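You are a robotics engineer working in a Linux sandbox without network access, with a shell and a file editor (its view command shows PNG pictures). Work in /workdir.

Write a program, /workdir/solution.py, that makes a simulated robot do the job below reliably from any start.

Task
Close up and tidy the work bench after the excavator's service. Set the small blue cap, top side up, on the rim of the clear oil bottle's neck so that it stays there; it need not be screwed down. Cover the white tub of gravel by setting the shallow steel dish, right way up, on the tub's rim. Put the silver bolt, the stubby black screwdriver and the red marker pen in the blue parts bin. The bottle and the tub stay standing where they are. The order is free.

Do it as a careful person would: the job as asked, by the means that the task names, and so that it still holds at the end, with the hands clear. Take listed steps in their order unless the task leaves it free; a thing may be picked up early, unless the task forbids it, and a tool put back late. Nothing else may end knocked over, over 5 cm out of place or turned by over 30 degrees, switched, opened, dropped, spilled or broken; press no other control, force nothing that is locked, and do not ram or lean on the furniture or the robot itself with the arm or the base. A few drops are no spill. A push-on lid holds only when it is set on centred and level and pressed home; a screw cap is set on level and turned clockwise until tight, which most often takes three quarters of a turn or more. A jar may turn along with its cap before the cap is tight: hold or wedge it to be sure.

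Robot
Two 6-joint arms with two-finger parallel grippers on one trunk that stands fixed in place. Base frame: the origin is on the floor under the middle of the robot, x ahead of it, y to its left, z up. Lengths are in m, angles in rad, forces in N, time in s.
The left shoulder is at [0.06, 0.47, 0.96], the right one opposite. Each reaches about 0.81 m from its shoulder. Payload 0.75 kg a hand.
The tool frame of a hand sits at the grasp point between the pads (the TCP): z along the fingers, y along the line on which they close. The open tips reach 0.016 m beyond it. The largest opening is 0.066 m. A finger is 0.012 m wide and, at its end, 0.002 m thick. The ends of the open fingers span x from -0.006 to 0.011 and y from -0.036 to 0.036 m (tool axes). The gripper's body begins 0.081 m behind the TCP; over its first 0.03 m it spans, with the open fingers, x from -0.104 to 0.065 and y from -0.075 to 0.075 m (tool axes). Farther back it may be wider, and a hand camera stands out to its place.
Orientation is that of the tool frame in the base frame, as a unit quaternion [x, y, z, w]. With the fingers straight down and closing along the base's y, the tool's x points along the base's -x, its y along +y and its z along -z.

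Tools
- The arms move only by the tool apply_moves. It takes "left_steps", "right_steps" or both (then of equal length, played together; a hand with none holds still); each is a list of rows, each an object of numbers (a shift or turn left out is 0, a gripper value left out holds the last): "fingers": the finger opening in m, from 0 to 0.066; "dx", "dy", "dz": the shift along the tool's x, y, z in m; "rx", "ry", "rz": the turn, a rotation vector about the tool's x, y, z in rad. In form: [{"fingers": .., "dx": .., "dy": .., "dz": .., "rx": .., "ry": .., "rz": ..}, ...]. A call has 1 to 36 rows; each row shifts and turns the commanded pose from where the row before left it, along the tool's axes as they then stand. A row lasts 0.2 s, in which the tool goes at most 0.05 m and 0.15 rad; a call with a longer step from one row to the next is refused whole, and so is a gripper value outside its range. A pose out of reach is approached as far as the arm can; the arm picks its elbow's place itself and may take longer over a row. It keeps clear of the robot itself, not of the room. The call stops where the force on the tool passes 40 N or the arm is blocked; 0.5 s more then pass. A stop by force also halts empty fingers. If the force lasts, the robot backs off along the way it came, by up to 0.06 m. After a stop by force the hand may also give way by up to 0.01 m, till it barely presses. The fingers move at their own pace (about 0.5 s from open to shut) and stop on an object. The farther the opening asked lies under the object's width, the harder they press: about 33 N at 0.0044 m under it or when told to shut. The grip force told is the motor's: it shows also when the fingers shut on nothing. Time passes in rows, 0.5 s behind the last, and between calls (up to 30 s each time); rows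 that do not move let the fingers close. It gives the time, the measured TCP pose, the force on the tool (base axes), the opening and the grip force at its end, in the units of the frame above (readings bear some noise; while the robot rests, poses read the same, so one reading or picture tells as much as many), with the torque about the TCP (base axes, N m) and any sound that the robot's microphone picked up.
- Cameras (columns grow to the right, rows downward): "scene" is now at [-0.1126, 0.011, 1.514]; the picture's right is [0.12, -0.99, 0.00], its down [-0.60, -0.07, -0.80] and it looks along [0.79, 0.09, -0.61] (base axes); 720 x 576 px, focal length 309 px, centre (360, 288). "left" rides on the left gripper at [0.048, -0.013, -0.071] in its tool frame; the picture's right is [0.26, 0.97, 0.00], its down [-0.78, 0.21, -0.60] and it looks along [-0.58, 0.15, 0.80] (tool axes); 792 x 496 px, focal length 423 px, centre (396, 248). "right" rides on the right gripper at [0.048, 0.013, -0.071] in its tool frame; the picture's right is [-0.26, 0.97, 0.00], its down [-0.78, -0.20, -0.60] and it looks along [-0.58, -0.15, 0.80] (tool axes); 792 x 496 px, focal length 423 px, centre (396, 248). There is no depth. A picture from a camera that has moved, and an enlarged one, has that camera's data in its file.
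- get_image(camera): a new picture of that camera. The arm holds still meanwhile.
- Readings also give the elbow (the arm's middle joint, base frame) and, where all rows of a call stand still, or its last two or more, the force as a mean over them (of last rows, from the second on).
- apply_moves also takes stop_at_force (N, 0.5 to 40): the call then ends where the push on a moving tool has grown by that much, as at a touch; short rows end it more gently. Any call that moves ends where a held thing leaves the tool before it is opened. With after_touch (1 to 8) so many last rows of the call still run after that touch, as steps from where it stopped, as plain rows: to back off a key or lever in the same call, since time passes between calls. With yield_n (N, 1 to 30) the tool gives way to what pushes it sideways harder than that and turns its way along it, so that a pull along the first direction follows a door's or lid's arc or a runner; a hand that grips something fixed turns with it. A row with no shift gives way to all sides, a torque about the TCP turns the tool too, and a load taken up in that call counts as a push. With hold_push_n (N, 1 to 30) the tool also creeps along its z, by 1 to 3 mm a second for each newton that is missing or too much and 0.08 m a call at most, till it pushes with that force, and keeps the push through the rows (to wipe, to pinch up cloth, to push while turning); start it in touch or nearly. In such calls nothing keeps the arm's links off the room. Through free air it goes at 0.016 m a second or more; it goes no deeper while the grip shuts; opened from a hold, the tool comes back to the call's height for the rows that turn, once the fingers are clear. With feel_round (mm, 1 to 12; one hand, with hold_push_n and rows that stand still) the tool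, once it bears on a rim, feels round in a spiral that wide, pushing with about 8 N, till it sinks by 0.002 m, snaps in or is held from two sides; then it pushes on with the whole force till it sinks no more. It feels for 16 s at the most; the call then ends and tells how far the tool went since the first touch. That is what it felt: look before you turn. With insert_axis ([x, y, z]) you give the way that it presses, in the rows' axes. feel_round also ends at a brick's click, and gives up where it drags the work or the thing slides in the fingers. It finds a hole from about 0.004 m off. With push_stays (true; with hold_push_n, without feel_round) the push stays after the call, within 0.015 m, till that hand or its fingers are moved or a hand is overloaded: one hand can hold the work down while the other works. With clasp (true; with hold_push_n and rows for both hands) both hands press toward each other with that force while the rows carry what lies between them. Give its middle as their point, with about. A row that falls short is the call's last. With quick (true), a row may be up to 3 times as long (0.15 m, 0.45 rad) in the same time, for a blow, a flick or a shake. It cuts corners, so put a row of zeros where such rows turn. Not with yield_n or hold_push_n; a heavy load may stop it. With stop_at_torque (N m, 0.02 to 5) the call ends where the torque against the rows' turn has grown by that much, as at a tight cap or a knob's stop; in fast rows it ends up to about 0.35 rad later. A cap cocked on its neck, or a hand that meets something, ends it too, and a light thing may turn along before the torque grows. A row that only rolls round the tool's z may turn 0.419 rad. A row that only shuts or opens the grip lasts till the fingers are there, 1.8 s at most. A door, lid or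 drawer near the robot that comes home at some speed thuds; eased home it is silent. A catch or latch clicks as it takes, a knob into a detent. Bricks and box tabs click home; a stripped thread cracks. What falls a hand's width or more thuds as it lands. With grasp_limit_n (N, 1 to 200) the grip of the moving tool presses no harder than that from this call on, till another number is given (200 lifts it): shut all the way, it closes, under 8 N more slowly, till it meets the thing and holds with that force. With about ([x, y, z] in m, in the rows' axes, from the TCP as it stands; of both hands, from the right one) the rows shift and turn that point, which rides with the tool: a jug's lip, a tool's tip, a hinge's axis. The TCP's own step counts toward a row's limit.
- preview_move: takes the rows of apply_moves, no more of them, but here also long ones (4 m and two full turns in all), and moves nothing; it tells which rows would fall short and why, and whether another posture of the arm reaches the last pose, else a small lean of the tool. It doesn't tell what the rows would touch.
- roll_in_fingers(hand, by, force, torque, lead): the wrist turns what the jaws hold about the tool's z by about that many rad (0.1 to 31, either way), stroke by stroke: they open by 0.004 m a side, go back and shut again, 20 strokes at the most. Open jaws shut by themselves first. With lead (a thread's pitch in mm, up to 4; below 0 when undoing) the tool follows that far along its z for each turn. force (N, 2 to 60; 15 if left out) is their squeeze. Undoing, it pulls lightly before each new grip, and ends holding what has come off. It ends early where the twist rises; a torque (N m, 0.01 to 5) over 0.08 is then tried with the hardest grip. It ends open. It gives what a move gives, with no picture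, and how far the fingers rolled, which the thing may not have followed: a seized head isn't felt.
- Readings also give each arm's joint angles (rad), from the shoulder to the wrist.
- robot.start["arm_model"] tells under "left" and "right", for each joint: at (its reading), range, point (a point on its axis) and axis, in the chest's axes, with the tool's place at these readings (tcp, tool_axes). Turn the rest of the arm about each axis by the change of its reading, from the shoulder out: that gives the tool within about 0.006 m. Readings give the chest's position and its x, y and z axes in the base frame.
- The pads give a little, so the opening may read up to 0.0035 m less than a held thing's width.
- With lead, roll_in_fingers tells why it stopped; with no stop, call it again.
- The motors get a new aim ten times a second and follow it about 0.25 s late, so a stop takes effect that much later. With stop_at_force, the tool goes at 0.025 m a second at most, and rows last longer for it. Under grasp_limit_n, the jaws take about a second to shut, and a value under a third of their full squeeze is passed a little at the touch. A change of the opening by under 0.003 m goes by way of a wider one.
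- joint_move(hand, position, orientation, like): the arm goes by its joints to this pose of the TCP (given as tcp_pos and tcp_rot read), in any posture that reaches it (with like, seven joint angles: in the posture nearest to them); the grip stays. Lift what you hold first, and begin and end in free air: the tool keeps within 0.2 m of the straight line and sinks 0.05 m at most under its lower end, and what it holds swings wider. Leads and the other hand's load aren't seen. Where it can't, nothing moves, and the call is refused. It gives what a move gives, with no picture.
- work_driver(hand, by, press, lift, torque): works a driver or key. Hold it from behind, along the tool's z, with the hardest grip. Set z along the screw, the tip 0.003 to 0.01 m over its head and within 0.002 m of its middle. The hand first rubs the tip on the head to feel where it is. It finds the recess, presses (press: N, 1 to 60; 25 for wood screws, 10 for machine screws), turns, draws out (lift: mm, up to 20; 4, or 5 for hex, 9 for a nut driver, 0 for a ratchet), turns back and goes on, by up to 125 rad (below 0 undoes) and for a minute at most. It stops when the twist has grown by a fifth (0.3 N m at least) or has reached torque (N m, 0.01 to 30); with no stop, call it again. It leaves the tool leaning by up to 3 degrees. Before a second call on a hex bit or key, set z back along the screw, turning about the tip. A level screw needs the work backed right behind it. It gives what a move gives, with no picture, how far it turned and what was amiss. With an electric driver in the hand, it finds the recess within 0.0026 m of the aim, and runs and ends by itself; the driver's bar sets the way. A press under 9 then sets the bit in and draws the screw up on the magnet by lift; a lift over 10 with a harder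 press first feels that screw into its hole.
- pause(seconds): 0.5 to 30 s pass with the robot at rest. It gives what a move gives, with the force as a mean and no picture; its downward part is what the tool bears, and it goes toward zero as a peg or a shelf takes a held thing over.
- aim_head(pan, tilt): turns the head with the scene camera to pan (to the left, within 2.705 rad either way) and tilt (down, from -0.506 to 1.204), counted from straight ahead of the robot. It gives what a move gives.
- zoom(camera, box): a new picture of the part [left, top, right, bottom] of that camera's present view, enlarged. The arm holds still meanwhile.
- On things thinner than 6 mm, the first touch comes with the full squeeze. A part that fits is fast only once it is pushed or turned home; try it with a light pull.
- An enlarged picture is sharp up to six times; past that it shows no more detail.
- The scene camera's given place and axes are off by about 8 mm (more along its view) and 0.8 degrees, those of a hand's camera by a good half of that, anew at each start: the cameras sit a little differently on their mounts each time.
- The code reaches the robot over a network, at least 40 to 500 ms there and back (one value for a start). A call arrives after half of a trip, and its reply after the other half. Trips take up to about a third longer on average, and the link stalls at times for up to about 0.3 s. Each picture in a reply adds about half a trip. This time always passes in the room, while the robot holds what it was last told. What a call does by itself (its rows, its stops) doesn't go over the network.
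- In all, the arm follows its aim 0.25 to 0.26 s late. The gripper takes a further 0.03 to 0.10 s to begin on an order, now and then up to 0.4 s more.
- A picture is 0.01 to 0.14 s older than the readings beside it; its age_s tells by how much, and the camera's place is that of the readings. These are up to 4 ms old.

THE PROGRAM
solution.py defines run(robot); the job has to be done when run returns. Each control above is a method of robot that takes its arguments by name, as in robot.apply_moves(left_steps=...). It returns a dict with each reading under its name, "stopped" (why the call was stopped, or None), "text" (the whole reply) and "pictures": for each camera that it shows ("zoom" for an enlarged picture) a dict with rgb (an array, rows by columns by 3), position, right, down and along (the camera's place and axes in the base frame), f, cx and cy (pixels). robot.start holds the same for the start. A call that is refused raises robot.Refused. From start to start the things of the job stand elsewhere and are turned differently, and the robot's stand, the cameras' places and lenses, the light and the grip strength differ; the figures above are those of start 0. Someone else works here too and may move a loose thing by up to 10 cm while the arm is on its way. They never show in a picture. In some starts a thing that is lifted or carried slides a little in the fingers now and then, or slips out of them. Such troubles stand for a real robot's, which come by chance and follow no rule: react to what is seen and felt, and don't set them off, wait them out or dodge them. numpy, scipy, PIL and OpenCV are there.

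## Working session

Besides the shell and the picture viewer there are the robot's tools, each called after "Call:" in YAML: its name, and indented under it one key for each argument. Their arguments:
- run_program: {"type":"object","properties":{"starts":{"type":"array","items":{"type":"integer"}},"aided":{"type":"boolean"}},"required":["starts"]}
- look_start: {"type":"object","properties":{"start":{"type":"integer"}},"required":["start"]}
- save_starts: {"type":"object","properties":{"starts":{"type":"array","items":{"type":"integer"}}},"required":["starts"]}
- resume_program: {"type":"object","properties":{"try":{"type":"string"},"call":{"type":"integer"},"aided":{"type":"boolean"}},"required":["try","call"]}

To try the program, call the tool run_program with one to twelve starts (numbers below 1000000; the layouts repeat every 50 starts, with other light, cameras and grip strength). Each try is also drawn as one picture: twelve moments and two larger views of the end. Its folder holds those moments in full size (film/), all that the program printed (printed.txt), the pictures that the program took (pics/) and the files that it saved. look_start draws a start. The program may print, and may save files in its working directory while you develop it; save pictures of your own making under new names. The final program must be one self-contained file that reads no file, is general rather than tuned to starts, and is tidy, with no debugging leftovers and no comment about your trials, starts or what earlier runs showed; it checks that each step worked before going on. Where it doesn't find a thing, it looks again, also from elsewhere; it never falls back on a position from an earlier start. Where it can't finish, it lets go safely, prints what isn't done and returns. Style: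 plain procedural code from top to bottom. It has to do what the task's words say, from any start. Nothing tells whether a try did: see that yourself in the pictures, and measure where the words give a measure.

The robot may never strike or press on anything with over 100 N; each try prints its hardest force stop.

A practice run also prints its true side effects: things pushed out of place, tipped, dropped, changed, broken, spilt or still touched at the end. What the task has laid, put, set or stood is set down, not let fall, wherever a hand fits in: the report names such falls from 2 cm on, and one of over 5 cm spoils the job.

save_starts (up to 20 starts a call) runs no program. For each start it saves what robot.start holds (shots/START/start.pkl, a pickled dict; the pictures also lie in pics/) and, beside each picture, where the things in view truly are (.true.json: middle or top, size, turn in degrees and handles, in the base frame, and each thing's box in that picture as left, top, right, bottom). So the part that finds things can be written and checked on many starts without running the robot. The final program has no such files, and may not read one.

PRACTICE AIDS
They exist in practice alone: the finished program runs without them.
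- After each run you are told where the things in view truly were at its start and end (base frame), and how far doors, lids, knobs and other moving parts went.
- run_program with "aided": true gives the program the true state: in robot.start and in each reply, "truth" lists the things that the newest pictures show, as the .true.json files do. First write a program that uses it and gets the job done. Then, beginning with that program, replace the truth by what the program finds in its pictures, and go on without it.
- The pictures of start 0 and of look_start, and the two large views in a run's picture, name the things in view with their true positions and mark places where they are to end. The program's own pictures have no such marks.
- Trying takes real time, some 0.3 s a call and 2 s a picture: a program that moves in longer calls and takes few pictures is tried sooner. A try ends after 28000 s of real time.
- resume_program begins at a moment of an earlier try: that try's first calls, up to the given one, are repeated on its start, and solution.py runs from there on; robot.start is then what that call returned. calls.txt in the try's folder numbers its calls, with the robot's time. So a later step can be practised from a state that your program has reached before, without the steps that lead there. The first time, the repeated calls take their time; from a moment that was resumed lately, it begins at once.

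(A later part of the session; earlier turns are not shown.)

```bash
cd /workdir && cat parts/p6_job.py
```

```text
# ---------------------------------------------------------------- looking around

# Where the left hand looks at the bench from above: its place, lean and roll. The right hand mirrors it.
SWEEP = (([0.33, 0.42, 1.17], 0, 0), ([0.5, 0.4, 1.17], 0.3, 1.5), ([0.5, 0.1, 1.17], 0.6, -1.0),
         ([0.42, 0.2, 1.17], 0.2, 2.6), ([0.42, 0.25, 1.17], 0.2, -1.4))
UPPER_ARM_BOX = block((-0.04, 0.1, 2), (-0.04, 0.04, 2), (0, 0.34, 2))
FOREARM_BOX = block((-0.04, 0.33, 2), (-0.045, 0.045, 2), (-0.04, 0.04, 2))


def travel(S, hand, q):
    for posture, pace in zip((*plan_way(S, hand, q), q), (0.5, 1.0, 0.5)):
        move_to(S, hand, posture, pace)


def park(S):
    """Bring both arms out of the way; one that meets something tries again from higher up."""
    for hand in HANDS:
        home = joints_for(hand, frame([0.3, SHOULDER[hand][1], 1.19], pointing(0, 0, 0)))
        if miss(S, hand, home) > 0.02:
            try:
                travel(S, hand, home)
            except Trouble:
                lift(S, hand, LIFT)
                travel(S, hand, home)


def tie_in(S, shot, reach):
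    tie = tie_to_map(S, shot, reach)
    if tie:
        S.ties.append(tie)
        refit_calibration(S)


def look(S, hand):
    """A view from a hand's camera, which also betters the calibration."""
    shot = hand_shot(S, hand)
    tie_in(S, shot, 15)
    return sight(S, shot)


def glance(S, name):
    """The scene camera's view of a thing's surroundings, without what the arms and their load cover."""
    middle = project(true_camera(S, S.scene), S.things[name][:3, 3] + size_of(name)[2] / 2 * UP)
    left, top = np.clip(middle / 4 + [-90, 72], 0, [540, 432])
    shot = scene_shot(S, [int(left)], [int(top)])
    for hand in HANDS:
        upper, fore, _, tool = link_frames(hand, true_joints(S, hand))
        fingers = np.concatenate([finger_points(FINGER, side, finger_gap(S, hand)) for side in (-1, 1)])
        for points in (carry(upper, UPPER_ARM_BOX), carry(fore, FOREARM_BOX), carry(tool, GRIPPER), carry(tool, fingers),
                       carry(tool, np.r_[S.load, [PAD]])):
            shot.seen &= ~outline_mask(true_camera(S, shot), points, shot.seen.shape, 8)
    return sight(S, shot)


def sweep(S, hand):
    """Shots of a hand's half of the bench from above."""
    side, shots = np.sign(SHOULDER[hand][1]), []
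    set_fingers(S, hand, OPEN)
    for place, lean, roll in SWEEP:
        place = np.multiply(place, [1, side, 1])
        move_to(S, hand, joints_for(hand, frame(place, pointing(bearing(hand, place), lean, roll * side))), 1.0)
        shots.append(hand_shot(S, hand))
    park(S)
    return shots


def calibrate(S):
    """Fit the cameras and the arms' joints to one another by the bench's mottling; gives the hands' views."""
    park(S)
    S.reply = S.robot.aim_head(pan=0.0, tilt=0.77)
    S.scene, shots = scene_shot(S), []
    draw_map(S)
    for hand in HANDS:
        own = sweep(S, hand)
        for shot in own:
            tie_in(S, shot, 60)
        S.fingertips.append(fingertip_pixels(S, own))
        shots += own
    draw_map(S)
    S.ties = [tie for tie in (tie_to_map(S, shot, 6) for shot in shots) if tie]
    refit_calibration(S)
    return [sight(S, shot) for shot in shots]


def survey(S, views=()):
    """With the arms out of the way, see in the scene camera's picture where everything is now."""
    park(S)
    S.scene, S.surveyed = scene_shot(S), S.reply["time"]
    draw_map(S)
    view = sight(S, S.scene)
    for name in LARGE + RODS + ("cap",):
        if name in S.things and support(S, name) != "bin":
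            fit = expect(S, view, name)
            if fit.there and support(S, name) == "bench":
                note(S, view, name, fit.pose)
            elif fit.gone and not find_on_bench(S, [view], name) and support(S, name) == "bench":
                del S.things[name]
        elif name not in S.things and name != S.held and not find_on_bench(S, [view], name):
            find_on_bench(S, views, name)


def inspect(S, goal, hand=None):
    """Look from close by at what lies in or on a goal; a hand that is not there yet goes there and back."""
    place = S.things[goal][:3, 3] + (SEAT_Z[goal] - BENCH_Z + 0.15) * UP
    arm = hand or min(HANDS, key=lambda arm: length(place - SHOULDER[arm]))
    like = true_joints(S, arm) if hand else solve_joints(arm, frame(place, pointing(bearing(arm, place), 0.4, 0)))
    posture = plan_look(S, arm, goal, np.clip(like, JOINT_LOW, JOINT_HIGH))
    travel(S, arm, posture)
    set_fingers(S, arm, OPEN)
    view = look(S, arm)
    if goal == "bin":
        track(S, view, goal)
        find_in_bin(S, view)
    else:
        find_on_rim(S, view, next(name for name in GOALS if GOALS[name] == goal))
    park(S)


def seek(S, name):
    """Look from elsewhere for a thing that the scene camera does not show."""
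    if GOALS.get(name) in S.things:
        inspect(S, GOALS[name])
    if name not in S.things:
        find_on_bench(S, [sight(S, shot) for hand in HANDS for shot in sweep(S, hand)], name)
    if name not in S.things:
        raise Trouble(f"the {name} is nowhere to be seen")


# ---------------------------------------------------------------- moving a thing

def check_grip(S, plan):
    if finger_gap(S, plan.hand) < EMPTY:
        raise Trouble(f"the {plan.name} has slipped out of the fingers")


def check_unmoved(S, view, name, tolerance):
    fit = expect(S, view, name)
    if fit.gone or fit.there and displacement(name, fit.pose, S.things[name]) > tolerance:
        raise Trouble(f"the {name} has moved")


def grasp(S, plan):
    """Go to a thing, looking at it on the way, and shut the fingers on it."""
    hand, name = plan.hand, plan.name
    set_fingers(S, hand, plan.opening)
    for _ in range(3):
        former = S.things[name]
        space = free_space(S.things, ("bench", name, support(S, name)))
        if not grip_cost(S, name, space, hand, (former @ plan.grip)[None], plan.opening)[0] < BLOCKED:
            raise Trouble(f"the {name} needs another grip")
        travel(S, hand, before_grip(hand, former @ plan.grip))
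        if not track(S, look(S, hand), name):
            del S.things[name]
            raise Trouble(f"the {name} is not where it was")
        if displacement(name, S.things[name], former) < 0.006:
            break
    tool = S.things[name] @ plan.grip
    hover(S, hand, tool, PAD)
    check_unmoved(S, sight(S, hand_shot(S, hand)), name, 0.008)
    if lower(S, hand, tool[2, 3], 0.005) > 0.005:
        raise Trouble(f"the fingers do not get down round the {name}")
    set_fingers(S, hand, 0)
    if not GRIPS[name].width[0] < finger_gap(S, hand) < GRIPS[name].width[1]:
        raise Trouble(f"the {name} is not between the fingers")


def pick_up(S, plan):
    hand, name = plan.hand, plan.name
    grasp(S, plan)
    S.held, S.sources[name] = name, S.things.pop(name)
    plan.hold = shifted(plan.hold, (true_tool(S, hand) - S.sources[name] @ plan.grip)[2, 3] * UP)
    S.load = carry(np.linalg.inv(plan.hold), surface_points(name))
    lift(S, hand, LIFT)
    check_load(S, plan)


def check_load(S, plan):
    """Make sure that a thing is still held; what has to go on a rim is also measured in the fingers."""
    check_grip(S, plan)
    if plan.name not in RODS:
        see_load(S, sight(S, hand_shot(S, plan.hand)), plan)


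def drawn_in(hand, tool, distance):
    """A pose a little nearer to the shoulder: a hand that bears on something drifts outward."""
    return shifted(tool, -distance * heading(bearing(hand, tool[:3, 3])))


def centre_cap(S, plan, inward):
    """Steer the hovering cap over the neck, with both in one picture; gives the tool's height at the rim."""
    hand = plan.hand
    for _ in range(4):
        view = sight(S, hand_shot(S, hand))
        cap, seen = see_load(S, view, plan)
        neck = standing(*S.things["bottle"][:2, 3], 0, SEAT_Z["bottle"] + SINK)
        fit = fit_pose(screened(view, {"cap": cap}), "neck", neck, 0.005 * np.eye(3, 6))
        if not seen or fit.share < 0.15 or fit.score < SEEN_FROM["neck"]:
            raise Trouble("the cap and the neck are not both in sight")
        before = true_tool(S, hand)
        target = drawn_in(hand, shifted(before, fit.pose[:3, 3] - cap[:3, 3]), inward)
        if before[2, 3] < target[2, 3] + 0.001:
            follow(S, hand, at_height(hand, true_joints(S, hand), target[2, 3] + 0.012), 0.4)
        lower(S, hand, target[2, 3] + 0.004, 0.012)
        take_aim(S, hand, target, np.linalg.inv(plan.hold)[:3, 3], 0.0004)
        if length((true_tool(S, hand) - before)[:3, 3]) < 0.001:
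            break
    return target[2, 3]


def put_down(S, plan):
    hand, name, goal = plan.hand, plan.name, plan.goal
    if goal not in (*S.things, "bench"):
        raise Trouble(f"the {goal} is out of sight")
    plan_placing(S, plan)
    travel(S, hand, arc(hand, plan.target @ plan.hold, BIN_HEIGHT + 0.015 if goal == "bin" else LIFT + SINK)[0])
    check_load(S, plan)
    tool, middle = plan.target @ plan.hold, np.linalg.inv(plan.hold)[:3, 3]
    if goal == "bin":
        check_unmoved(S, glance(S, goal), goal, 0.008)
        descend(S, hand, tool, 0.05, middle)
    if goal != "bench":
        check_unmoved(S, glance(S, goal), goal, 0.008)
    if goal in ("bin", "bench"):
        hover(S, hand, tool, middle)
        seated = lower(S, hand, tool[2, 3] - 0.001, 0.005) + fall_height(name, goal, plan.target) < MOST_FALL
    else:
        hover(S, hand, drawn_in(hand, shifted(tool, SINK * UP), 0.0025), middle)
        if name == "cap":
            seated = any(lower(S, hand, centre_cap(S, plan, inward) - 0.006, 0.004) < 0.0025 for inward in (0.001, 0.002, 0))
        else:
            seated = 0.002 < lower(S, hand, tool[2, 3] - 0.02, 0.006) < 0.047
    if not seated:
        raise Trouble(f"the {name} does not come to rest where it should")
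    check_grip(S, plan)
    let_go(S, plan)
    S.things[name] = plan.target


def let_go(S, plan):
    set_fingers(S, plan.hand, np.clip(finger_gap(S, plan.hand), GRIPS[plan.name].opening, OPEN))
    S.held, S.load = None, NO_LOAD
    lift(S, plan.hand, LIFT)


def deliver(S, plan):
    """Put a held thing at its goal; if that does not work, on a free spot of the bench."""
    for goal in [plan.goal] * 3 + ["bench"] * 2:
        if goal != plan.goal:
            plan.goal, plan.then = goal, None
        try:
            return put_down(S, plan)
        except Trouble as trouble:
            check_grip(S, plan)
            print(f"Trying again: {trouble}.")
            lift(S, plan.hand, 0.025)
            survey(S)
            check_load(S, plan)
    raise Trouble(f"there is no place for the {plan.name}")


def give_up(S, plan):
    """Empty the hand; what it still holds is set back where it was taken from."""
    try:
        if S.held and finger_gap(S, plan.hand) > EMPTY:
            tool = S.sources[plan.name] @ plan.grip
            travel(S, plan.hand, arc(plan.hand, tool, LIFT)[0])
            lower(S, plan.hand, tool[2, 3], 0.012)
    finally:
        let_go(S, plan)


def transfer(S, plan):
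    try:
        pick_up(S, plan)
        deliver(S, plan)
    except Trouble as trouble:
        print(f"Starting over: {trouble}.")
        S.failures[plan.hand].append(solve_joints(plan.hand, S.sources[plan.name] @ plan.grip))
        return give_up(S, plan)
    if plan.goal == "bench":
        S.detours[plan.name] += 1
    else:
        inspect(S, plan.goal, plan.hand)


def make_room(S, name, cost):
    """Slide the bin away from a part that lies close by its wall, once at the most; tells whether that was tried."""
    if name not in RODS or S.bin_slid:
        return False
    plan = plan_slide(S, name)
    if plan.cost > BLOCKED or cost_among(S, name, {**S.things, "bin": shifted(S.things["bin"], plan.shift)}) > 0.7 * min(cost, BLOCKED):
        return False
    try:
        grasp(S, plan)
        S.bin_slid = True
        move_to(S, plan.hand, solve_joints(plan.hand, shifted(true_tool(S, plan.hand), plan.shift)), 0.2, 0.01)
        note_bin(S, shifted(S.things["bin"], plan.shift))
    finally:
        let_go(S, plan)
    return True


def bring(S, name, may_wait):
    """Get a thing to its goal; it may wait if that is hard, or easier once the others are out of the way."""
    for _ in range(4):
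        if S.reply["time"] > S.surveyed:
            survey(S)
        for needed in (GOALS[name], name):
            if needed not in S.things:
                seek(S, needed)
        if is_done(S, name):
            return
        S.sources[name] = S.things[name]
        plan = choose_transfer(S, name)
        if may_wait and plan.cost > EASY and (plan.cost > TIGHT or cost_among(S, name, all_else_done(S, name)) < 0.7 * plan.cost):
            return
        if plan.cost > TIGHT and make_room(S, name, plan.cost):
            continue
        if plan.cost > BLOCKED:
            raise Trouble(f"the {name} is hard to get at")
        transfer(S, plan)


# ---------------------------------------------------------------- the job

def run(robot):
    S = SimpleNamespace(robot=robot, reply=robot.start, lag={hand: np.zeros(6) for hand in HANDS}, held=None, load=NO_LOAD,
                        calibration=np.zeros(len(CALIBRATION_SPREAD)), ties=[], fingertips=[],
                        things={}, sources={}, detours=dict.fromkeys(GOALS, 0), failures={hand: [] for hand in HANDS}, bin_slid=False)
    try:
        survey(S, calibrate(S))
        for may_wait, name in itertools.product((True, False, False), GOALS):
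            try:
                bring(S, name, may_wait)
            except Trouble as trouble:
                print(f"Left for later: {trouble}.")
        park(S)
    except Trouble as trouble:
        print(f"Stopped: {trouble}.")
    undone = [f"the {name} is not at the {goal}" for name, goal in GOALS.items() if not is_done(S, name)]
    print("Not done: " + "; ".join(undone) + "." if undone else "All done.")
```

```bash
cd /workdir && cat parts/p5_plan.py
```

```text
# ---------------------------------------------------------------- planning

# Points on the undersides of gripper and arm.
GRIPPER = np.concatenate([
    block((-0.018, 0.018, 2), (-0.075, 0.075, 19), (-0.076, -0.076, 1)),
    block((-0.006, 0.006, 2), (-0.075, 0.075, 7), (-0.076, -0.076, 1)),
    block((-0.024, 0.024, 2), (-0.075, 0.075, 7), (-0.098, -0.098, 1)),
    block((-0.047, 0, 6), (-0.024, 0.024, 4), (0, 0, 1)) @ turn(1, 0.436).T + [-0.061, 0, -0.114],
    block((-0.115, -0.045, 3), (-0.024, 0.024, 3), (-0.118, -0.118, 1)),
    block((-0.028, 0.028, 2), (-0.032, 0.032, 2), (-0.11, -0.22, 8))])
CAMERA_BODY = block((-0.012, 0.016, 4), (-0.01, 0.01, 3), (0.002, -0.016, 2))
FOREARM_BODY = block((-0.04, 0.32, 19), (-0.042, 0.042, 3), (-0.04, -0.04, 1))
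FINGER_EDGES = np.concatenate([FINGER[:4] + share * (FINGER[4:] - FINGER[:4]) for share in np.linspace(0, 1.2, 7)]
                              + [KNUCKLE[3::5]])
NO_LOAD = np.zeros((0, 3))
# How things are gripped: the fingers' opening before and on the thing, height of the fingertips, turn round
# the thing, span along it, distance from its axis, slope of the gripped wall, the hand's bank, its most pitch,
# and what it costs to lift the thing and to set it down with a stretched arm.
GRIP_FIELDS = ("opening", "width", "tips", "round", "along", "radius", "slope", "bank", "pitch", "strain")
GRIPS = {name: SimpleNamespace(**dict(zip(GRIP_FIELDS, row))) for name, row in {
    "cap": (0.052, (0.028, 0.036), 0.0025, np.pi, (0, 0), 0, 0, 0, -0.25, (6, 6)),
    "dish": (0.04, (0.0012, 0.008), 0.016, np.pi, (0, 0), 0.0675, 0.33, 0, 0.85, (1200, 150)),
    "marker": (0.034, (0.012, 0.021), 0.001, 0.5, (-0.02, 0.02), 0, 0, 0.36, 0.85, (10, 10)),
    "screwdriver": (0.05, (0.024, 0.039), 0.002, 0.5, (-0.028, -0.018), 0, 0, 0.42, 0.85, (10, 10)),
    "bolt": (0.026, (0.005, 0.02), 0.0005, 0.9, (-0.008, 0.002), 0, 0, 0.33, 0.85, (10, 10)),
    "bin": (0.04, (0.0012, 0.014), 0.1, np.pi, (-0.05, 0.05), 0.071, 0, 0, 0.85, (20, 20))}.items()}
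# From how far, and at what slant, a hand's camera looks at each goal.
LOOKS = {"bin": (0.32, 0.0), "tub": (0.25, 0.5), "bottle": (0.17, 0.6)}
# Margins round the things, and what it costs to come within each.
MARGINS, MARGIN_COSTS = np.array([0.004, 0.007, 0.011, 0.017, 0.026]), np.array([30, 12, 2.5, 1, 0.5])
FLOOR_CORNER, FLOOR_CELL, FLOOR_SHAPE = np.array([0.1, -0.85]), 0.002, (450, 850)
EASY, TIGHT, BLOCKED = 12.0, 24.0, 45.0
LIFT, MOST_FALL, SLIDE = 0.04, 0.042, 0.036


def height_map(things, bench=True):
    """For each cell of the bench and each margin, the height under which a point is within that margin."""
    heights = np.zeros(FLOOR_SHAPE + MARGINS.shape, np.float32) + np.float32(BENCH_Z + MARGINS if bench else 0)
    for name, pose in things.items():
        first = np.clip((pose[:2, 3] - 0.17 - FLOOR_CORNER) / FLOOR_CELL, 0, np.subtract(FLOOR_SHAPE, 170)).astype(int)
        points = FLOOR_CORNER + (first + np.moveaxis(np.mgrid[:170, :170], 0, -1) + 0.5) * FLOOR_CELL
        window = heights[first[0]:first[0] + 170, first[1]:first[1] + 170]
        for prism in PRISMS[name]:
            near = beside(prism, pose, points)[..., None] < MARGINS
            window[:] = np.maximum(window, near * (pose[2, 3] + prism[5] + MARGINS))
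    return heights


def free_space(things, touching=()):
    """Height maps for the arm, and for fingers and load, which may come near what is named in touching."""
    rest = {name: pose for name, pose in things.items() if name not in touching}
    return SimpleNamespace(arm=height_map(things), fingers=height_map(rest, "bench" not in touching))


def headroom(heights, points):
    """How far sets of points stay above a height map, for each margin."""
    rows, columns = (np.clip((points[..., k] - np.float32(FLOOR_CORNER[k])) / FLOOR_CELL, 0, FLOOR_SHAPE[k] - 1).astype(np.int32)
                     for k in (0, 1))
    under = heights.reshape(-1, len(MARGINS)).take(np.moveaxis(rows * FLOOR_SHAPE[1] + columns, -1, 0), 0)
    return (np.moveaxis(points[..., 2], -1, 0)[..., None] - under).min(0)


def crowding(space, hand, ways, gap, load=NO_LOAD):
    """Cost of how near an arm comes to things in ways (rows of postures), with a load's points in its tool's axes."""
    _, fore, _, tool = (pose.astype(np.float32) for pose in link_frames(hand, np.nan_to_num(ways)))
    fingers = np.concatenate([finger_points(FINGER_EDGES, side, np.expand_dims(gap, (-2, -1))) for side in (-1, 1)], -2)
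    body = np.r_[GRIPPER, CAMERA_BODY + MOUNT[hand][:3, 3]]
    parts = [(space.arm, fore, FOREARM_BODY), (space.arm, tool, body), (space.fingers, tool, fingers)]
    if load.size:
        parts.append((space.fingers, tool, load[..., None, :, :]))
    room = np.min([headroom(heights, carry(pose, np.float32(points))) for heights, pose, points in parts], 0).min(-2)
    return np.clip(-room / 0.004, 0, 1) @ MARGIN_COSTS + 1000 * excess(-room[..., 0]) + 0 * ways.sum((-2, -1))


def awkwardness(hand, q, strain=6):
    """Cost of postures: near a joint's limit, stretched, with the wrist far rolled or the hand far tilted."""
    room = np.minimum(q - JOINT_LOW, JOINT_HIGH - q)
    return ((2 * excess(1 - room / 0.3) ** 2).sum(-1) + 0.3 * q[..., 3] ** 2 + 0.03 * q[..., 5] ** 2
            + strain * excess(STRETCHED - q[..., 2]) ** 2 + 2.4 * (1 + tool_at(hand, q)[..., 2, 2]))


def grip_box(name):
    grip = GRIPS[name]
    return [-1, -1, -0.85, -1, grip.along[0]], [1, 1, grip.pitch, 1, grip.along[1]]


def past_middle(numbers):
    """Numbers from -1 to 1, of which the middle half count as zero."""
    return np.sign(numbers) * excess(2 * np.abs(numbers) - 1)


def grips_for(name, numbers):
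    """Grips on a thing: the tool's pose in its axes before and after the fingers shut, their opening and a cost.

    The numbers are the turn round the thing, side, pitch, bank and place along it.
    A rod that is taken askew needs a wider opening, and turns square to the fingers as they shut."""
    grip, (angle, side, pitch, bank, along) = GRIPS[name], numbers.T
    angle = grip.round * (past_middle(angle) if name in RODS else np.round(angle) if name == "bin" else angle)
    skew = angle * (name in RODS)
    opening = (grip.opening + 0.012 * np.sin(np.abs(skew))) / np.cos(skew)
    bank = grip.bank * grip.opening / opening * past_middle(bank)
    axes = turn(0, bank - grip.slope) @ turn(2, np.where(side > 0, np.pi, 0)) @ turn(1, np.pi + pitch)
    tips = fingertips(0 * opening if grip.slope else opening) - PAD
    pad = np.stack(np.broadcast_arrays(0, grip.radius, grip.tips - (tips * axes[:, None, 2]).sum(-1).min(-1)), -1)
    square = frame(pad - axes @ PAD, axes)
    seen_edge_on = excess(-0.35 - pitch) * (name == "dish")
    return SimpleNamespace(grip=standing(along, 0, angle, 0) @ square, hold=standing(along, 0, angle - skew, 0) @ square,
                           opening=opening, cost=12 * np.abs(skew) + 4 * np.abs(bank) + 15 * bank ** 2 + 10 * seen_edge_on)


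def fingertips(gap):
    return np.concatenate([finger_points(FINGER[:2], side, np.expand_dims(gap, -1)) for side in (-1, 1)], -2)


def arc(hand, tool, heights):
    """Postures at some heights over poses of the tool, from where the shoulder alone brings it down."""
    return at_height(hand, joints_for(hand, tool)[..., None, :], tool[..., None, 2, 3] + heights)


def before_grip(hand, tool):
    """The posture from which the hand's camera has a last look at what is to be gripped."""
    offset = tool[..., :3, :3] @ [0.008, 0, -0.045]
    offset[..., 2] = np.maximum(offset[..., 2], LIFT)
    return joints_for(hand, shifted(tool, offset))


def grip_cost(S, name, space, hand, tool, opening):
    """Cost of gripping a thing at some poses of the tool; postures that have failed before are shunned."""
    ways = np.concatenate([arc(hand, tool, [0, 0.025]), before_grip(hand, tool)[:, None]], 1)
    failures = sum(8 * np.exp(-(length(ways[:, 0, :5] - q[:5]) / 0.3) ** 2) for q in S.failures[hand])
    return awkwardness(hand, ways, GRIPS[name].strain[0]).mean(1) + crowding(space, hand, ways, opening) + failures


def goal_box(goal):
    """Range of x, y, turn, roll, tilt and gap over the seat, where a thing is set down."""
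    if goal == "bin":
        return [-0.1, -0.06, -np.pi, -0.6, -0.8, 0.002], [0.1, 0.06, np.pi, 0.6, 0.8, 0.04]
    if goal == "bench":
        return [0.3, -0.55, -np.pi, 0, 0, 0], [0.66, 0.4, np.pi, 0, 0, 0]
    return [0, 0, -np.pi, 0, 0, 0], [0, 0, np.pi, 0, 0, 0]


def goal_poses(S, name, goal, numbers):
    x, y, yaw, roll, tilt, gap = numbers.T
    axes = turn(1, tilt) @ turn(0, roll)
    poses = standing(x, y, yaw) @ frame([0, 0, 0], axes)
    if goal != "bench":
        poses = S.things[goal] @ poses
    poses[:, 2, 3] = SEAT_Z[goal] + gap - (surface_points(name) @ axes[:, 2].T).min(0)
    return poses


def middle_of(name):
    """The point of a thing round which its weight lies."""
    return np.array([[np.mean(GRIPS[name].along), 0, AXIS_HEIGHT.get(name, 0)]])


def fall_height(name, goal, poses):
    """How far a thing's middle sinks when it is let go."""
    return carry(poses, middle_of(name))[..., 0, 2] - middle_of(name)[0, 2] - SEAT_Z[goal]


def bare_room(S, name):
    """For each cell of the map, how far round it the bench is bare or covered by this thing alone."""
    shown = on_level(S.map.camera, project(S.map.camera, carry(S.sources[name], surface_points(name))))
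    hull = cv2.convexHull(((MAP_CORNER - shown[:, :2]) / CELL)[:, ::-1].astype(np.int32))
    own = morph(cv2.fillConvexPoly(np.zeros(MAP_SHAPE, np.uint8), hull, 1), cv2.MORPH_DILATE, 31)
    bare = morph((S.map.bare | own) & S.map.bench, cv2.MORPH_CLOSE, 25)
    return cv2.distanceTransform(bare.astype(np.uint8), cv2.DIST_L2, 5) * CELL


def goal_space(S, name, goal):
    # What lies loose in the bin may be brushed, so it counts as lower than it is.
    things = {other: shifted(pose, -0.012 * UP * (support(S, other) == "bin")) for other, pose in others(S, name).items()}
    space = free_space(things, ("bench",) if goal == "bin" else ("bench", goal))
    space.room = bare_room(S, name) if goal == "bench" else None
    return space


def goal_cost(S, space, hand, name, goal, holds, numbers):
    poses, opening = goal_poses(S, name, goal, numbers), GRIPS[name].opening
    tool, cost = poses @ holds, 0.5 * numbers[:, 3] ** 2 + numbers[:, 4] ** 2
    if goal == "bin":
        fall = fall_height(name, goal, poses)
        tips = carry(tool, fingertips(opening))
        cost += (fall / 0.014) ** 2 + 400 * excess(fall - 0.015) + 3000 * excess(fall + 0.005 - MOST_FALL)
        cost += 3000 * excess(SEAT_Z[goal] + 0.002 - tips[..., 2].min(-1))
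        inside = carry(np.linalg.inv(S.things[goal]), np.concatenate([tips, carry(poses, surface_points(name))], -2))
        cost += 20000 * excess(np.abs(inside[..., :2]) - BIN_INSIDE).max((-2, -1))
    if goal == "bench":
        room = map_value(space.room, poses[:, :3, 3]) - length(surface_points(name)[:, :2]).max()
        cost += 100 * excess(0.04 - room) + 3000 * excess(0.005 - room)
    ways = arc(hand, tool, [0, 0.035, 0.07, 0.105] if goal == "bin" else [0, LIFT])
    load = carry(np.linalg.inv(holds), surface_points(name))
    return cost + awkwardness(hand, ways[:, 0], GRIPS[name].strain[1]) + crowding(space, hand, ways, opening, load)


def plan_transfer(S, hand, name, goal, pick=True, then=None, like=None):
    """The best grip and place for taking a thing to a goal, from where another transfer may go on.

    The numbers searched are five for the grip, six for the place and the turn of the next grip."""
    here, there = free_space(S.things, ("bench", name, support(S, name))), goal_space(S, name, goal)

    def gripping(numbers):
        grips = grips_for(name, numbers[:, :5])
        tools = [(here, hand, S.things[name] @ grips.grip, grips.opening)] if pick else []
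        if then:
            lying = goal_poses(S, name, goal, numbers[:, 5:11]) @ standing(0, 0, numbers[:, 11], 0)
            tools.append((there, then.hand, lying @ then.grip, then.opening))
        return tools

    def placing(numbers):
        grips = grips_for(name, numbers[:, :5])
        return grips.cost + goal_cost(S, there, hand, name, goal, grips.hold, numbers[:, 5:11])

    def reach_there(numbers):
        return joints_for(hand, goal_poses(S, name, goal, numbers[:, 5:11]) @ grips_for(name, numbers[:, :5]).hold).sum(1)

    def reach_here(numbers):
        return sum(((joints_for(arm, tool) + before_grip(arm, tool)).sum(1) for _, arm, tool, _ in gripping(numbers)), numbers[:, 0])

    def cost(numbers):
        return placing(numbers) + sum(grip_cost(S, name, *each) for each in gripping(numbers))

    free_turn = np.pi if then and name not in RODS else 0
    low, high = (a + b + [c] for a, b, c in zip(grip_box(name), goal_box(goal), (-free_turn, free_turn)))
    tries = random_tries(low, high, 100000 if then else 40000)
    tries = tries[np.isfinite(batched(reach_there, tries))]
    tries = tries[np.isfinite(batched(reach_here, tries))][:12000 if goal in ("bin", "bench") else 2000]
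    if len(tries) > 2000:
        tries = tries[np.argsort(batched(placing, tries))[:2000]]
    if like:
        tries = np.r_[tries, [like.numbers]]
    numbers, total = search(cost, tries, low, high, 64 if goal == "bin" else 16)
    best = grips_for(name, numbers[None, :5])
    return SimpleNamespace(name=name, hand=hand, goal=goal, cost=total, numbers=numbers, then=then,
                           grip=best.grip[0], hold=best.hold[0], opening=best.opening[0],
                           target=goal_poses(S, name, goal, numbers[None, 5:11])[0])


def choose_transfer(S, name):
    """Straight to the goal if that goes well, or else by way of a free spot on the bench."""
    goal = GOALS[name]
    hands = sorted(HANDS, key=lambda hand: length(S.things[goal][:2, 3] - SHOULDER[hand][:2]))
    plans = [plan_transfer(S, hands[0], name, goal)]
    if plans[0].cost > (10 if goal == "bin" else 1):
        plans.append(plan_transfer(S, hands[1], name, goal))
    if min(plan.cost for plan in plans) > EASY:
        ideal = plan_transfer(S, hands[0], name, goal, pick=False)
        plans.append(plan_transfer(S, hands[0], name, goal, like=ideal))
        detour = ideal.cost + 8 * (1 + S.detours[name])
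        for hand in hands:
            if min(plan.cost for plan in plans) > detour:
                plans.append(plan_transfer(S, hand, name, "bench", then=ideal))
                plans[-1].cost += detour
    return min(plans, key=lambda plan: plan.cost)


def cost_among(S, name, things):
    """What the transfer of a thing would cost if things stood otherwise."""
    return choose_transfer(SimpleNamespace(**{**vars(S), "things": things}), name).cost


def all_else_done(S, name):
    """How things will stand when only one of them is left to do."""
    things = {other: pose for other, pose in S.things.items() if other == name or other not in GOALS}
    for other, goal in GOALS.items():
        if other != name and other not in RODS and goal in things:
            things[other] = standing(*things[goal][:2, 3], 0, SEAT_Z[goal])
    return things


def plan_slide(S, name):
    """A grip on the top of one of the bin's long walls, for sliding the bin a little away from a thing."""
    pose, space, (low, high) = S.things["bin"], free_space(S.things, ("bench", "bin")), grip_box("bin")
    hand = min(HANDS, key=lambda hand: length(pose[:2, 3] - SHOULDER[hand][:2]))
    place = carry(np.linalg.inv(pose) @ S.things[name], middle_of(name))[0, :2]
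    shift = SLIDE * pose[:3, :2] @ unit(np.clip(place, -BIN_HALF, BIN_HALF) - place)

    def cost(numbers):
        grips = grips_for("bin", numbers)
        return sum(grip_cost(S, "bin", space, hand, end @ grips.grip, grips.opening) for end in (pose, shifted(pose, shift)))

    numbers, total = search(cost, random_tries(low, high, 2000), low, high, 16)
    best = grips_for("bin", numbers[None])
    return SimpleNamespace(name="bin", hand=hand, cost=total, grip=best.grip[0], opening=best.opening[0], shift=shift)


def plan_placing(S, plan):
    """The best place at the goal for a thing as it now sits in the fingers."""
    space, (low, high) = goal_space(S, plan.name, plan.goal), goal_box(plan.goal)
    if plan.then:
        low, high = plan.numbers[5:11] - [0.02, 0.02, 0.1, 0, 0, 0], plan.numbers[5:11] + [0.02, 0.02, 0.1, 0, 0, 0]
    wide = plan.goal in ("bin", "bench") and not plan.then
    tries = np.r_[random_tries(low, high, 6000 if wide else 300), [np.clip(plan.numbers[5:11], low, high)]]

    def cost(numbers):
        return goal_cost(S, space, plan.hand, plan.name, plan.goal, plan.hold, numbers) + 1 - np.cos(numbers[:, 2] - plan.numbers[7])

    numbers, total = search(cost, tries, low, high, 32 if wide else 4)
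    if total > BLOCKED:
        raise Trouble(f"no way to set the {plan.name} down as it is held")
    plan.numbers[5:11], plan.target = numbers, goal_poses(S, plan.name, plan.goal, numbers[None])[0]


def plan_way(S, hand, goal):
    """Two postures by way of which an arm gets to a goal: one over its start, one over its end."""
    space, gap = free_space(S.things), finger_gap(S, hand)

    def passage(a, b, count):
        ways = a[..., None, :] + np.linspace(0, 1, count)[:, None] * (b - a)[..., None, :]
        travel = length(np.diff(tool_at(hand, ways)[..., :3, 3], axis=-2)).sum(-1)
        costs = crowding(space, hand, ways[..., None, :], gap, S.load)
        return travel * (1 + 10 * costs.mean(-1)) + 0.2 * excess(costs.max(-1) - costs[..., [0, -1]].max(-1))

    def over(q):
        higher = [q] + [lifted(hand, q, height) for height in (0.04, 0.08, 0.12, 0.16)]
        vias = raised(np.array(higher), np.array([0, 0.1, 0.2, 0.35, 0.55])[:, None]).reshape(-1, 6)
        return vias[vias[:, 1] >= min(q[1], JOINT_LOW[1])]

    start = true_joints(S, hand)
    first, last = over(start), over(goal)
    costs = (passage(start, first, 12)[:, None] + passage(first[:, None], last, 24) + passage(goal, last, 12))
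    i, j = np.unravel_index(costs.argmin(), costs.shape)
    return first[i], last[j]


def plan_look(S, hand, goal, like):
    """A posture much like another from which the hand's camera sees a goal past the fingers."""
    points = surface_points(goal)
    if goal == "bin":
        points = block((-0.11, 0.11, 5), (-0.07, 0.07, 3), (0, 0, 1))
    points = carry(S.things[goal], points[points[:, 2] > points[:, 2].max() - 0.03])
    space, screens = free_space(S.things), height_map(others(S, goal, *[name for name in GOALS if support(S, name) == goal]), False)
    camera, blind, (distance, slant) = tool_camera(S, hand), finger_mask(S, hand), LOOKS[goal]
    blind = morph(np.pad(blind, 300, constant_values=True), cv2.MORPH_DILATE, 21)
    depth = cv2.distanceTransform(blind.astype(np.uint8), cv2.DIST_L2, 3)

    def cost(q):
        tool = tool_at(hand, q)
        pixels = np.clip(project(camera, carry(np.linalg.inv(tool), points)) + 300, 0, np.subtract(depth.shape[::-1], 1)).astype(int)
        covered = depth[pixels[..., 1], pixels[..., 0]]
        eye = (tool @ camera.pose)[:, :3, 3]
        rays = points[::3, None] + np.linspace(0.05, 0.8, 12)[:, None] * (eye[:, None, None] - points[::3, None])
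        hidden, away = (headroom(screens, rays)[..., 0] < 0).mean(-1), eye - points.mean(0)
        return ((20 * np.minimum(covered / 20, 1) + covered / 20).mean(-1) + 15 * hidden
                + (np.log(length(away) / distance) / 0.15) ** 2 + ((np.arccos(unit(away)[:, 2]) - slant) / 0.2) ** 2
                + 3 * crowding(space, hand, q[:, None], finger_gap(S, hand)) + awkwardness(hand, q)
                + ((q - like) ** 2) @ [2, 1, 1, 1, 1, 1])

    low, high = np.maximum(like - 0.9, JOINT_LOW + 0.03), np.minimum(like + 0.9, JOINT_HIGH - 0.03)
    return search(cost, random_tries(low, high, 3000), low, high, 16)[0]
```

```bash
cd /workdir && cat parts/p4_track.py parts/p3_shape.py
```

```text
# ---------------------------------------------------------------- keeping track of the things
# S.things holds the poses of the things that are known and not in a hand.

LARGE = ("bin", "tub", "bottle", "dish")
EXPECTED, SEEN_IN_HAND, SURE_IN_HAND = 0.07, 0.63, 0.72
# How far off centre, how high and how tilted a thing may be on its rim.
SEATED = {"cap": (0.005, 0.006, 0.16), "dish": (0.012, 0.004, 0.06)}
PAD = np.array([0.003, 0.0, 0.01])
# How far a gripped thing may be shifted and turned about the middle of the pads: along its side, across it and upward.
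LOOSENESS = {"cap": np.array([0.008, 0.002, 0.006, 0.08, 0.2, 0.08]), "dish": np.array([0.002, 0.001, 0.006, 0.08, 0.2, 0.03])}


def others(S, *names):
    return {other: pose for other, pose in S.things.items() if other not in names}


def support(S, name):
    """The goal of a thing if the thing lies in or on it, else the bench."""
    goal = GOALS.get(name)
    if name not in S.things or goal not in S.things:
        return "bench"
    place = (np.linalg.inv(S.things[goal]) @ S.things[name])[:3, 3]
    if goal == "bin":
        return goal if (np.abs(place[:2]) < BIN_HALF).all() else "bench"
    return goal if length(place[:2]) < 0.04 and place[2] > 0.04 else "bench"


def is_done(S, name):
    """Whether a thing lies in the bin, or level and centred in its rim."""
    goal = support(S, name)
    if goal in ("bench", "bin"):
        return goal == "bin"
    pose = S.things[name]
    errors = length((pose - S.things[goal])[:2, 3]), pose[2, 3] - SEAT_Z[goal], length(pose[:2, 2])
    return np.less(errors, SEATED[name]).all()


def note_bin(S, pose):
    """Record where the bin is; what lies in it goes along."""
    for rod in [rod for rod in RODS if support(S, rod) == "bin"]:
        S.things[rod] = pose @ np.linalg.inv(S.things["bin"]) @ S.things[rod]
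    S.things["bin"] = pose


def note(S, view, name, pose):
    """Record where a thing was seen."""
    if name == "bin":
        note_bin(S, turn_bin_round(view, pose, S.things.get(name, pose)))
    else:
        S.things[name] = pose


def displacement(name, pose, other):
    """How far a thing's middle, or one of its ends, lies from where it does in another pose."""
    ends = np.array([[-0.5, 0, 0], [0.5, 0, 0]]) * size_of(name) * (name in RODS + ("bin",))
    return length(carry(pose, ends) - carry(other, ends)).max()


def expect(S, view, name, freedom=None):
    """Fit a thing where it is known to be; tells whether it is there, and whether it is surely gone."""
    def distance(pose):
        return length(pose[:2, 3] - view.camera.pose[:2, 3])

    nearer = {other: pose for other, pose in others(S, name, support(S, name)).items()
              if distance(pose) < distance(S.things[name]) and support(S, other) != "bin" or support(S, other) == name}
    fit = fit_pose(screened(view, nearer), name, S.things[name], bench_freedom(name) if freedom is None else freedom)
    in_sight = fit.share > 0.3 and eye_of(view, fit.pose)[2] > size_of(name)[2] + 0.025
    fit.there = in_sight and fit.score > SEEN_FROM[name] - EXPECTED
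    fit.gone = in_sight and not fit.there
    return fit


def track(S, view, name, freedom=None):
    """Better a thing's pose from a view; False if the view shows that it is gone."""
    fit = expect(S, view, name, freedom)
    if fit.there:
        note(S, view, name, fit.pose)
    return not fit.gone


def find(S, views, name, places, good, within=None, guesses=()):
    """Search views for a thing at some places and poses, and record the best of the good fits."""
    found = []
    for view in views:
        clear = screened(view, {} if name in LARGE else others(S, name, within))
        near = places[length(places - view.camera.pose[:3, 3]) < (0.5 if view.hand else np.inf)]
        fits = [fit_pose(clear, name, guess, bench_freedom(name)) for guess in (*guesses, *rough_poses(clear, name, near, 6))]
        found += [(fit, clear) for fit in fits if good(fit)]
    if found:
        fit, clear = max(found, key=lambda pair: pair[0].merit)
        note(S, clear, name, fit.pose)
    return bool(found)


def find_on_bench(S, views, name):
    """Search the front part of the bench, where the arms reach, for a thing."""
    places = np.stack(grid(np.arange(0.2, 0.85, STEP[name]), np.arange(-0.75, 0.65, STEP[name]), [BENCH_Z]), -1)
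    depth = 0.45 if name in LARGE else 0.4
    places = places[map_value(S.map.bench, places) & ~map_value(S.map.bench, places - [depth, 0, 0])]
    return find(S, views, name, places,
                lambda fit: fit.share > 0.65 and fit.score > SEEN_FROM[name] and (name in LARGE or fit.on_bench > 0.65))


def find_in_bin(S, view):
    """Search the bin's floor for the small parts; those that are not seen there are forgotten."""
    expected = {rod: S.things.pop(rod) for rod in RODS if support(S, rod) == "bin"}
    # On the blue floor, steel stands out by its colour as much as by its brightness.
    view = SimpleNamespace(**{**vars(view), "tone": view.tone - view.tone[..., 1:2] * np.float32([1, 0, 0])})
    for rod in [rod for rod in RODS if rod not in S.things]:
        floor = np.stack(grid(*(np.arange(-half, half, STEP[rod]) for half in BIN_INSIDE), [SEAT_Z["bin"] - BENCH_Z]), -1)
        floor = carry(S.things["bin"], floor)
        least = SEEN_FROM[rod] + (-EXPECTED if rod in expected else EXPECTED)
        guesses = [standing(*expected[rod][:2, 3], yaw_of(expected[rod]), SEAT_Z["bin"])] if rod in expected else []
        find(S, [view], rod, floor, lambda fit: fit.share > 0.3 and fit.score > least, "bin", guesses)


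def find_on_rim(S, view, name):
    """Look for the dish or the cap on its rim, level or cocked."""
    goal, clear = GOALS[name], screened(view, {})
    seat = standing(*S.things[goal][:2, 3], 0, SEAT_Z[goal])
    tilts = np.r_[[[0, 0, 0]], heading(np.arange(6) * np.pi / 3) * 0.006 / size_of(name)[0] * 2]
    freedom = np.diag([0.008, 0.008, 0.006, 0.15, 0.15, 0])[:5]
    fits = [fit_pose(clear, name, shifted(seat, 0.005 * tilt.any() * UP) @ frame([0, 0, 0], rotation(tilt)), freedom) for tilt in tilts]
    fit = max(fits, key=lambda fit: fit.merit)
    if fit.share > 0.3 and fit.score > SEEN_FROM[name]:
        note(S, view, name, fit.pose)
    else:
        S.things.pop(name, None)


def see_load(S, view, plan):
    """Measure how a thing sits in the fingers; gives its pose, and whether it was made out."""
    name, tool = plan.name, view.camera.pose @ np.linalg.inv(mount_of(plan.hand, S.calibration))
    clear = view if name == "cap" else screened(view, {})

    def fitted(hold, scale):
        side, pad = unit(np.cross(hold[:3, 1], UP)), carry(hold, PAD[None])[0]
        axes = np.array([side, hold[:3, 1], np.cross(side, hold[:3, 1])])
        slides = np.r_[np.c_[axes, 0 * axes], np.c_[np.cross(pad, axes), axes]]
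        return fit_pose(clear, name, tool @ np.linalg.inv(hold), slides * scale * LOOSENESS[name][:, None])

    fit = fitted(plan.hold, 1)
    if fit.score < SURE_IN_HAND:
        slips = [shifted(plan.hold, slide * UP) @ frame(PAD, turn(1, pivot)) @ frame(-PAD, np.eye(3))
                 for slide, pivot in zip(*grid(np.array([0, 0.2, 0.4, 0.6]) * size_of(name)[2], [-0.6, -0.3, 0, 0.3, 0.6]))]
        fit = max([fitted(slip, 1) for slip in slips], key=lambda other: other.score * (other.share > 0.18))
    fit = fitted(np.linalg.inv(fit.pose) @ tool, 0.5)
    seen = fit.share > 0.18 and fit.score > SEEN_IN_HAND
    if seen:
        plan.hold = np.linalg.inv(fit.pose) @ tool
        S.load = carry(np.linalg.inv(plan.hold), surface_points(name))
    return tool @ np.linalg.inv(plan.hold), seen


# ---------------------------------------------------------------- the things and their shapes
# A thing's pose has its origin under its middle, z up and x along its length.

GOALS = {"marker": "bin", "screwdriver": "bin", "bolt": "bin", "dish": "tub", "cap": "bottle"}
RODS = ("marker", "screwdriver", "bolt")
AXIS_HEIGHT = {"marker": 0.009, "screwdriver": 0.0165, "bolt": 0.0065}
# Turned shapes as rings: place along the axis and radius.
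RINGS = {
    "cap": [(0, 0.017), (0.016, 0.017)],
    "bottle": [(0, 0.034), (0.125, 0.034), (0.165, 0.018), (0.188, 0.015)],
    "neck": [(-0.017, 0.017), (0, 0.015)],
    "dish": [(0, 0.06), (0.02, 0.067), (0.042, 0.075)],
    "tub": [(0, 0.05), (0.085, 0.058)],
    "marker": [(x, 0.009) for x in np.linspace(-0.0675, 0.0675, 8)],
    "screwdriver": [(-0.0475, 0.012), (-0.035, 0.0165), (-0.015, 0.0165), (0.005, 0.013), (0.025, 0.003), (0.0475, 0.003)],
    "bolt": [(-0.029, 0.009), (-0.022, 0.009), (-0.005, 0.005), (0.012, 0.005), (0.029, 0.005)]}
BIN_HALF, BIN_INSIDE, BIN_HEIGHT, BIN_LIP = np.array([0.1175, 0.075]), np.array([0.106, 0.069]), 0.125, 0.068
# How high a thing's foot rests in each goal, and by how much the dish and the cap sink past their rims.
SEAT_Z = {"bench": BENCH_Z, "bin": BENCH_Z + 0.004, "tub": BENCH_Z + 0.075, "bottle": BENCH_Z + 0.179}
SINK = 0.009
# What the arms keep clear of, as prisms: x, y, half length, half width, rounding and height.
PRISMS = {
    "cap": [(0, 0, 0, 0, 0.017, 0.016)],
    "bottle": [(0, 0, 0, 0, 0.04, 0.15), (0, 0, 0, 0, 0.026, 0.19)],
    "dish": [(0, 0, 0, 0, 0.075, 0.042)],
    "tub": [(0, 0, 0, 0, 0.06, 0.086)],
    "marker": [(0, 0, 0.059, 0, 0.009, 0.018)],
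    "screwdriver": [(-0.021, 0, 0.01, 0, 0.0165, 0.033), (0.025, 0, 0.02, 0, 0.003, 0.02)],
    "bolt": [(0, 0, 0.021, 0, 0.008, 0.016)],
    "bin": [(0, 0.073, 0.1175, 0.002, 0, BIN_HEIGHT), (0, -0.073, 0.1175, 0.002, 0, BIN_HEIGHT),
            (-0.112, 0, 0.0055, 0.075, 0, BIN_HEIGHT), (0.113, 0, 0.0045, 0.075, 0, BIN_LIP)]}


def standing(x, y, yaw=0.0, z=BENCH_Z):
    x, y, yaw, z = np.broadcast_arrays(x, y, yaw, z)
    return frame(np.stack([x, y, z], -1), turn(2, yaw))


def yaw_of(pose):
    return np.arctan2(pose[1, 0], pose[0, 0])


def ring(name, count, place, radius, squareness=0.0, lift=0.0):
    """Points on a circle round a thing's axis."""
    angles = np.linspace(0, 2 * np.pi, count, endpoint=False)
    points = heading(angles) * radius * (1 + squareness * np.sin(2 * angles[:, None]) ** 2) + [0, 0, place]
    return points[:, [2, 0, 1]] + [0, 0, AXIS_HEIGHT[name] + lift] if name in RODS else points


def surface_points(name):
    if name == "bin":
        return np.stack(grid(BIN_HALF[0] * np.array([-1, 1]), BIN_HALF[1] * np.array([-1, 1]), [0, BIN_HEIGHT]), -1)
    return np.concatenate([ring(name, 8 if name in RODS else 24, *size) for size in RINGS[name]])


def beside(prism, pose, points):
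    """Level distance of points from the side of a thing's prism."""
    local = (points - pose[:2, 3]) @ turn(2, yaw_of(pose))[:2, :2]
    return length(excess(np.abs(local - prism[:2]) - prism[2:4])) - prism[4]


def random_tries(low, high, count):
    return np.random.default_rng(0).uniform(low, high, (count, len(low)))


def batched(cost, tries):
    """The costs of many tries, a few at a time to spare memory; infinite for those that are impossible."""
    costs = [cost(batch) for batch in np.array_split(tries, len(tries) // 400 + 1) if len(batch)]
    return np.nan_to_num(np.concatenate([[], *costs]), nan=np.inf, posinf=np.inf)


def search(cost, tries, low, high, chains=64, rounds=5, stride=0.12):
    """The cheapest numbers in a box: the best of some tries, bettered by ever finer random steps."""
    random, span, brood = np.random.default_rng(0), np.subtract(high, low), 6
    if len(tries) == 0:
        return np.array(low, float), np.inf
    costs = batched(cost, tries)
    while chains > 1:
        best = np.argsort(costs)[:chains]
        tries, costs = tries[best], costs[best]
        for _ in range(rounds):
            shape = (len(tries), brood, len(span))
            steps = random.normal(size=shape) * (random.random(shape) < 0.6) * random.uniform(0.1, 1, shape[:2] + (1,))
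            fresh = np.clip(tries[:, None] + steps * stride * span, low, high)
            fresh_costs = batched(cost, fresh.reshape(-1, len(span))).reshape(shape[:2])
            pick = np.arange(len(tries)), fresh_costs.argmin(1)
            better = fresh_costs[pick] < costs
            tries[better], costs[better] = fresh[pick][better], fresh_costs[pick][better]
        chains, brood, stride = chains // 2, 2 * brood, 0.65 * stride
    return tries[costs.argmin()], costs.min()
```

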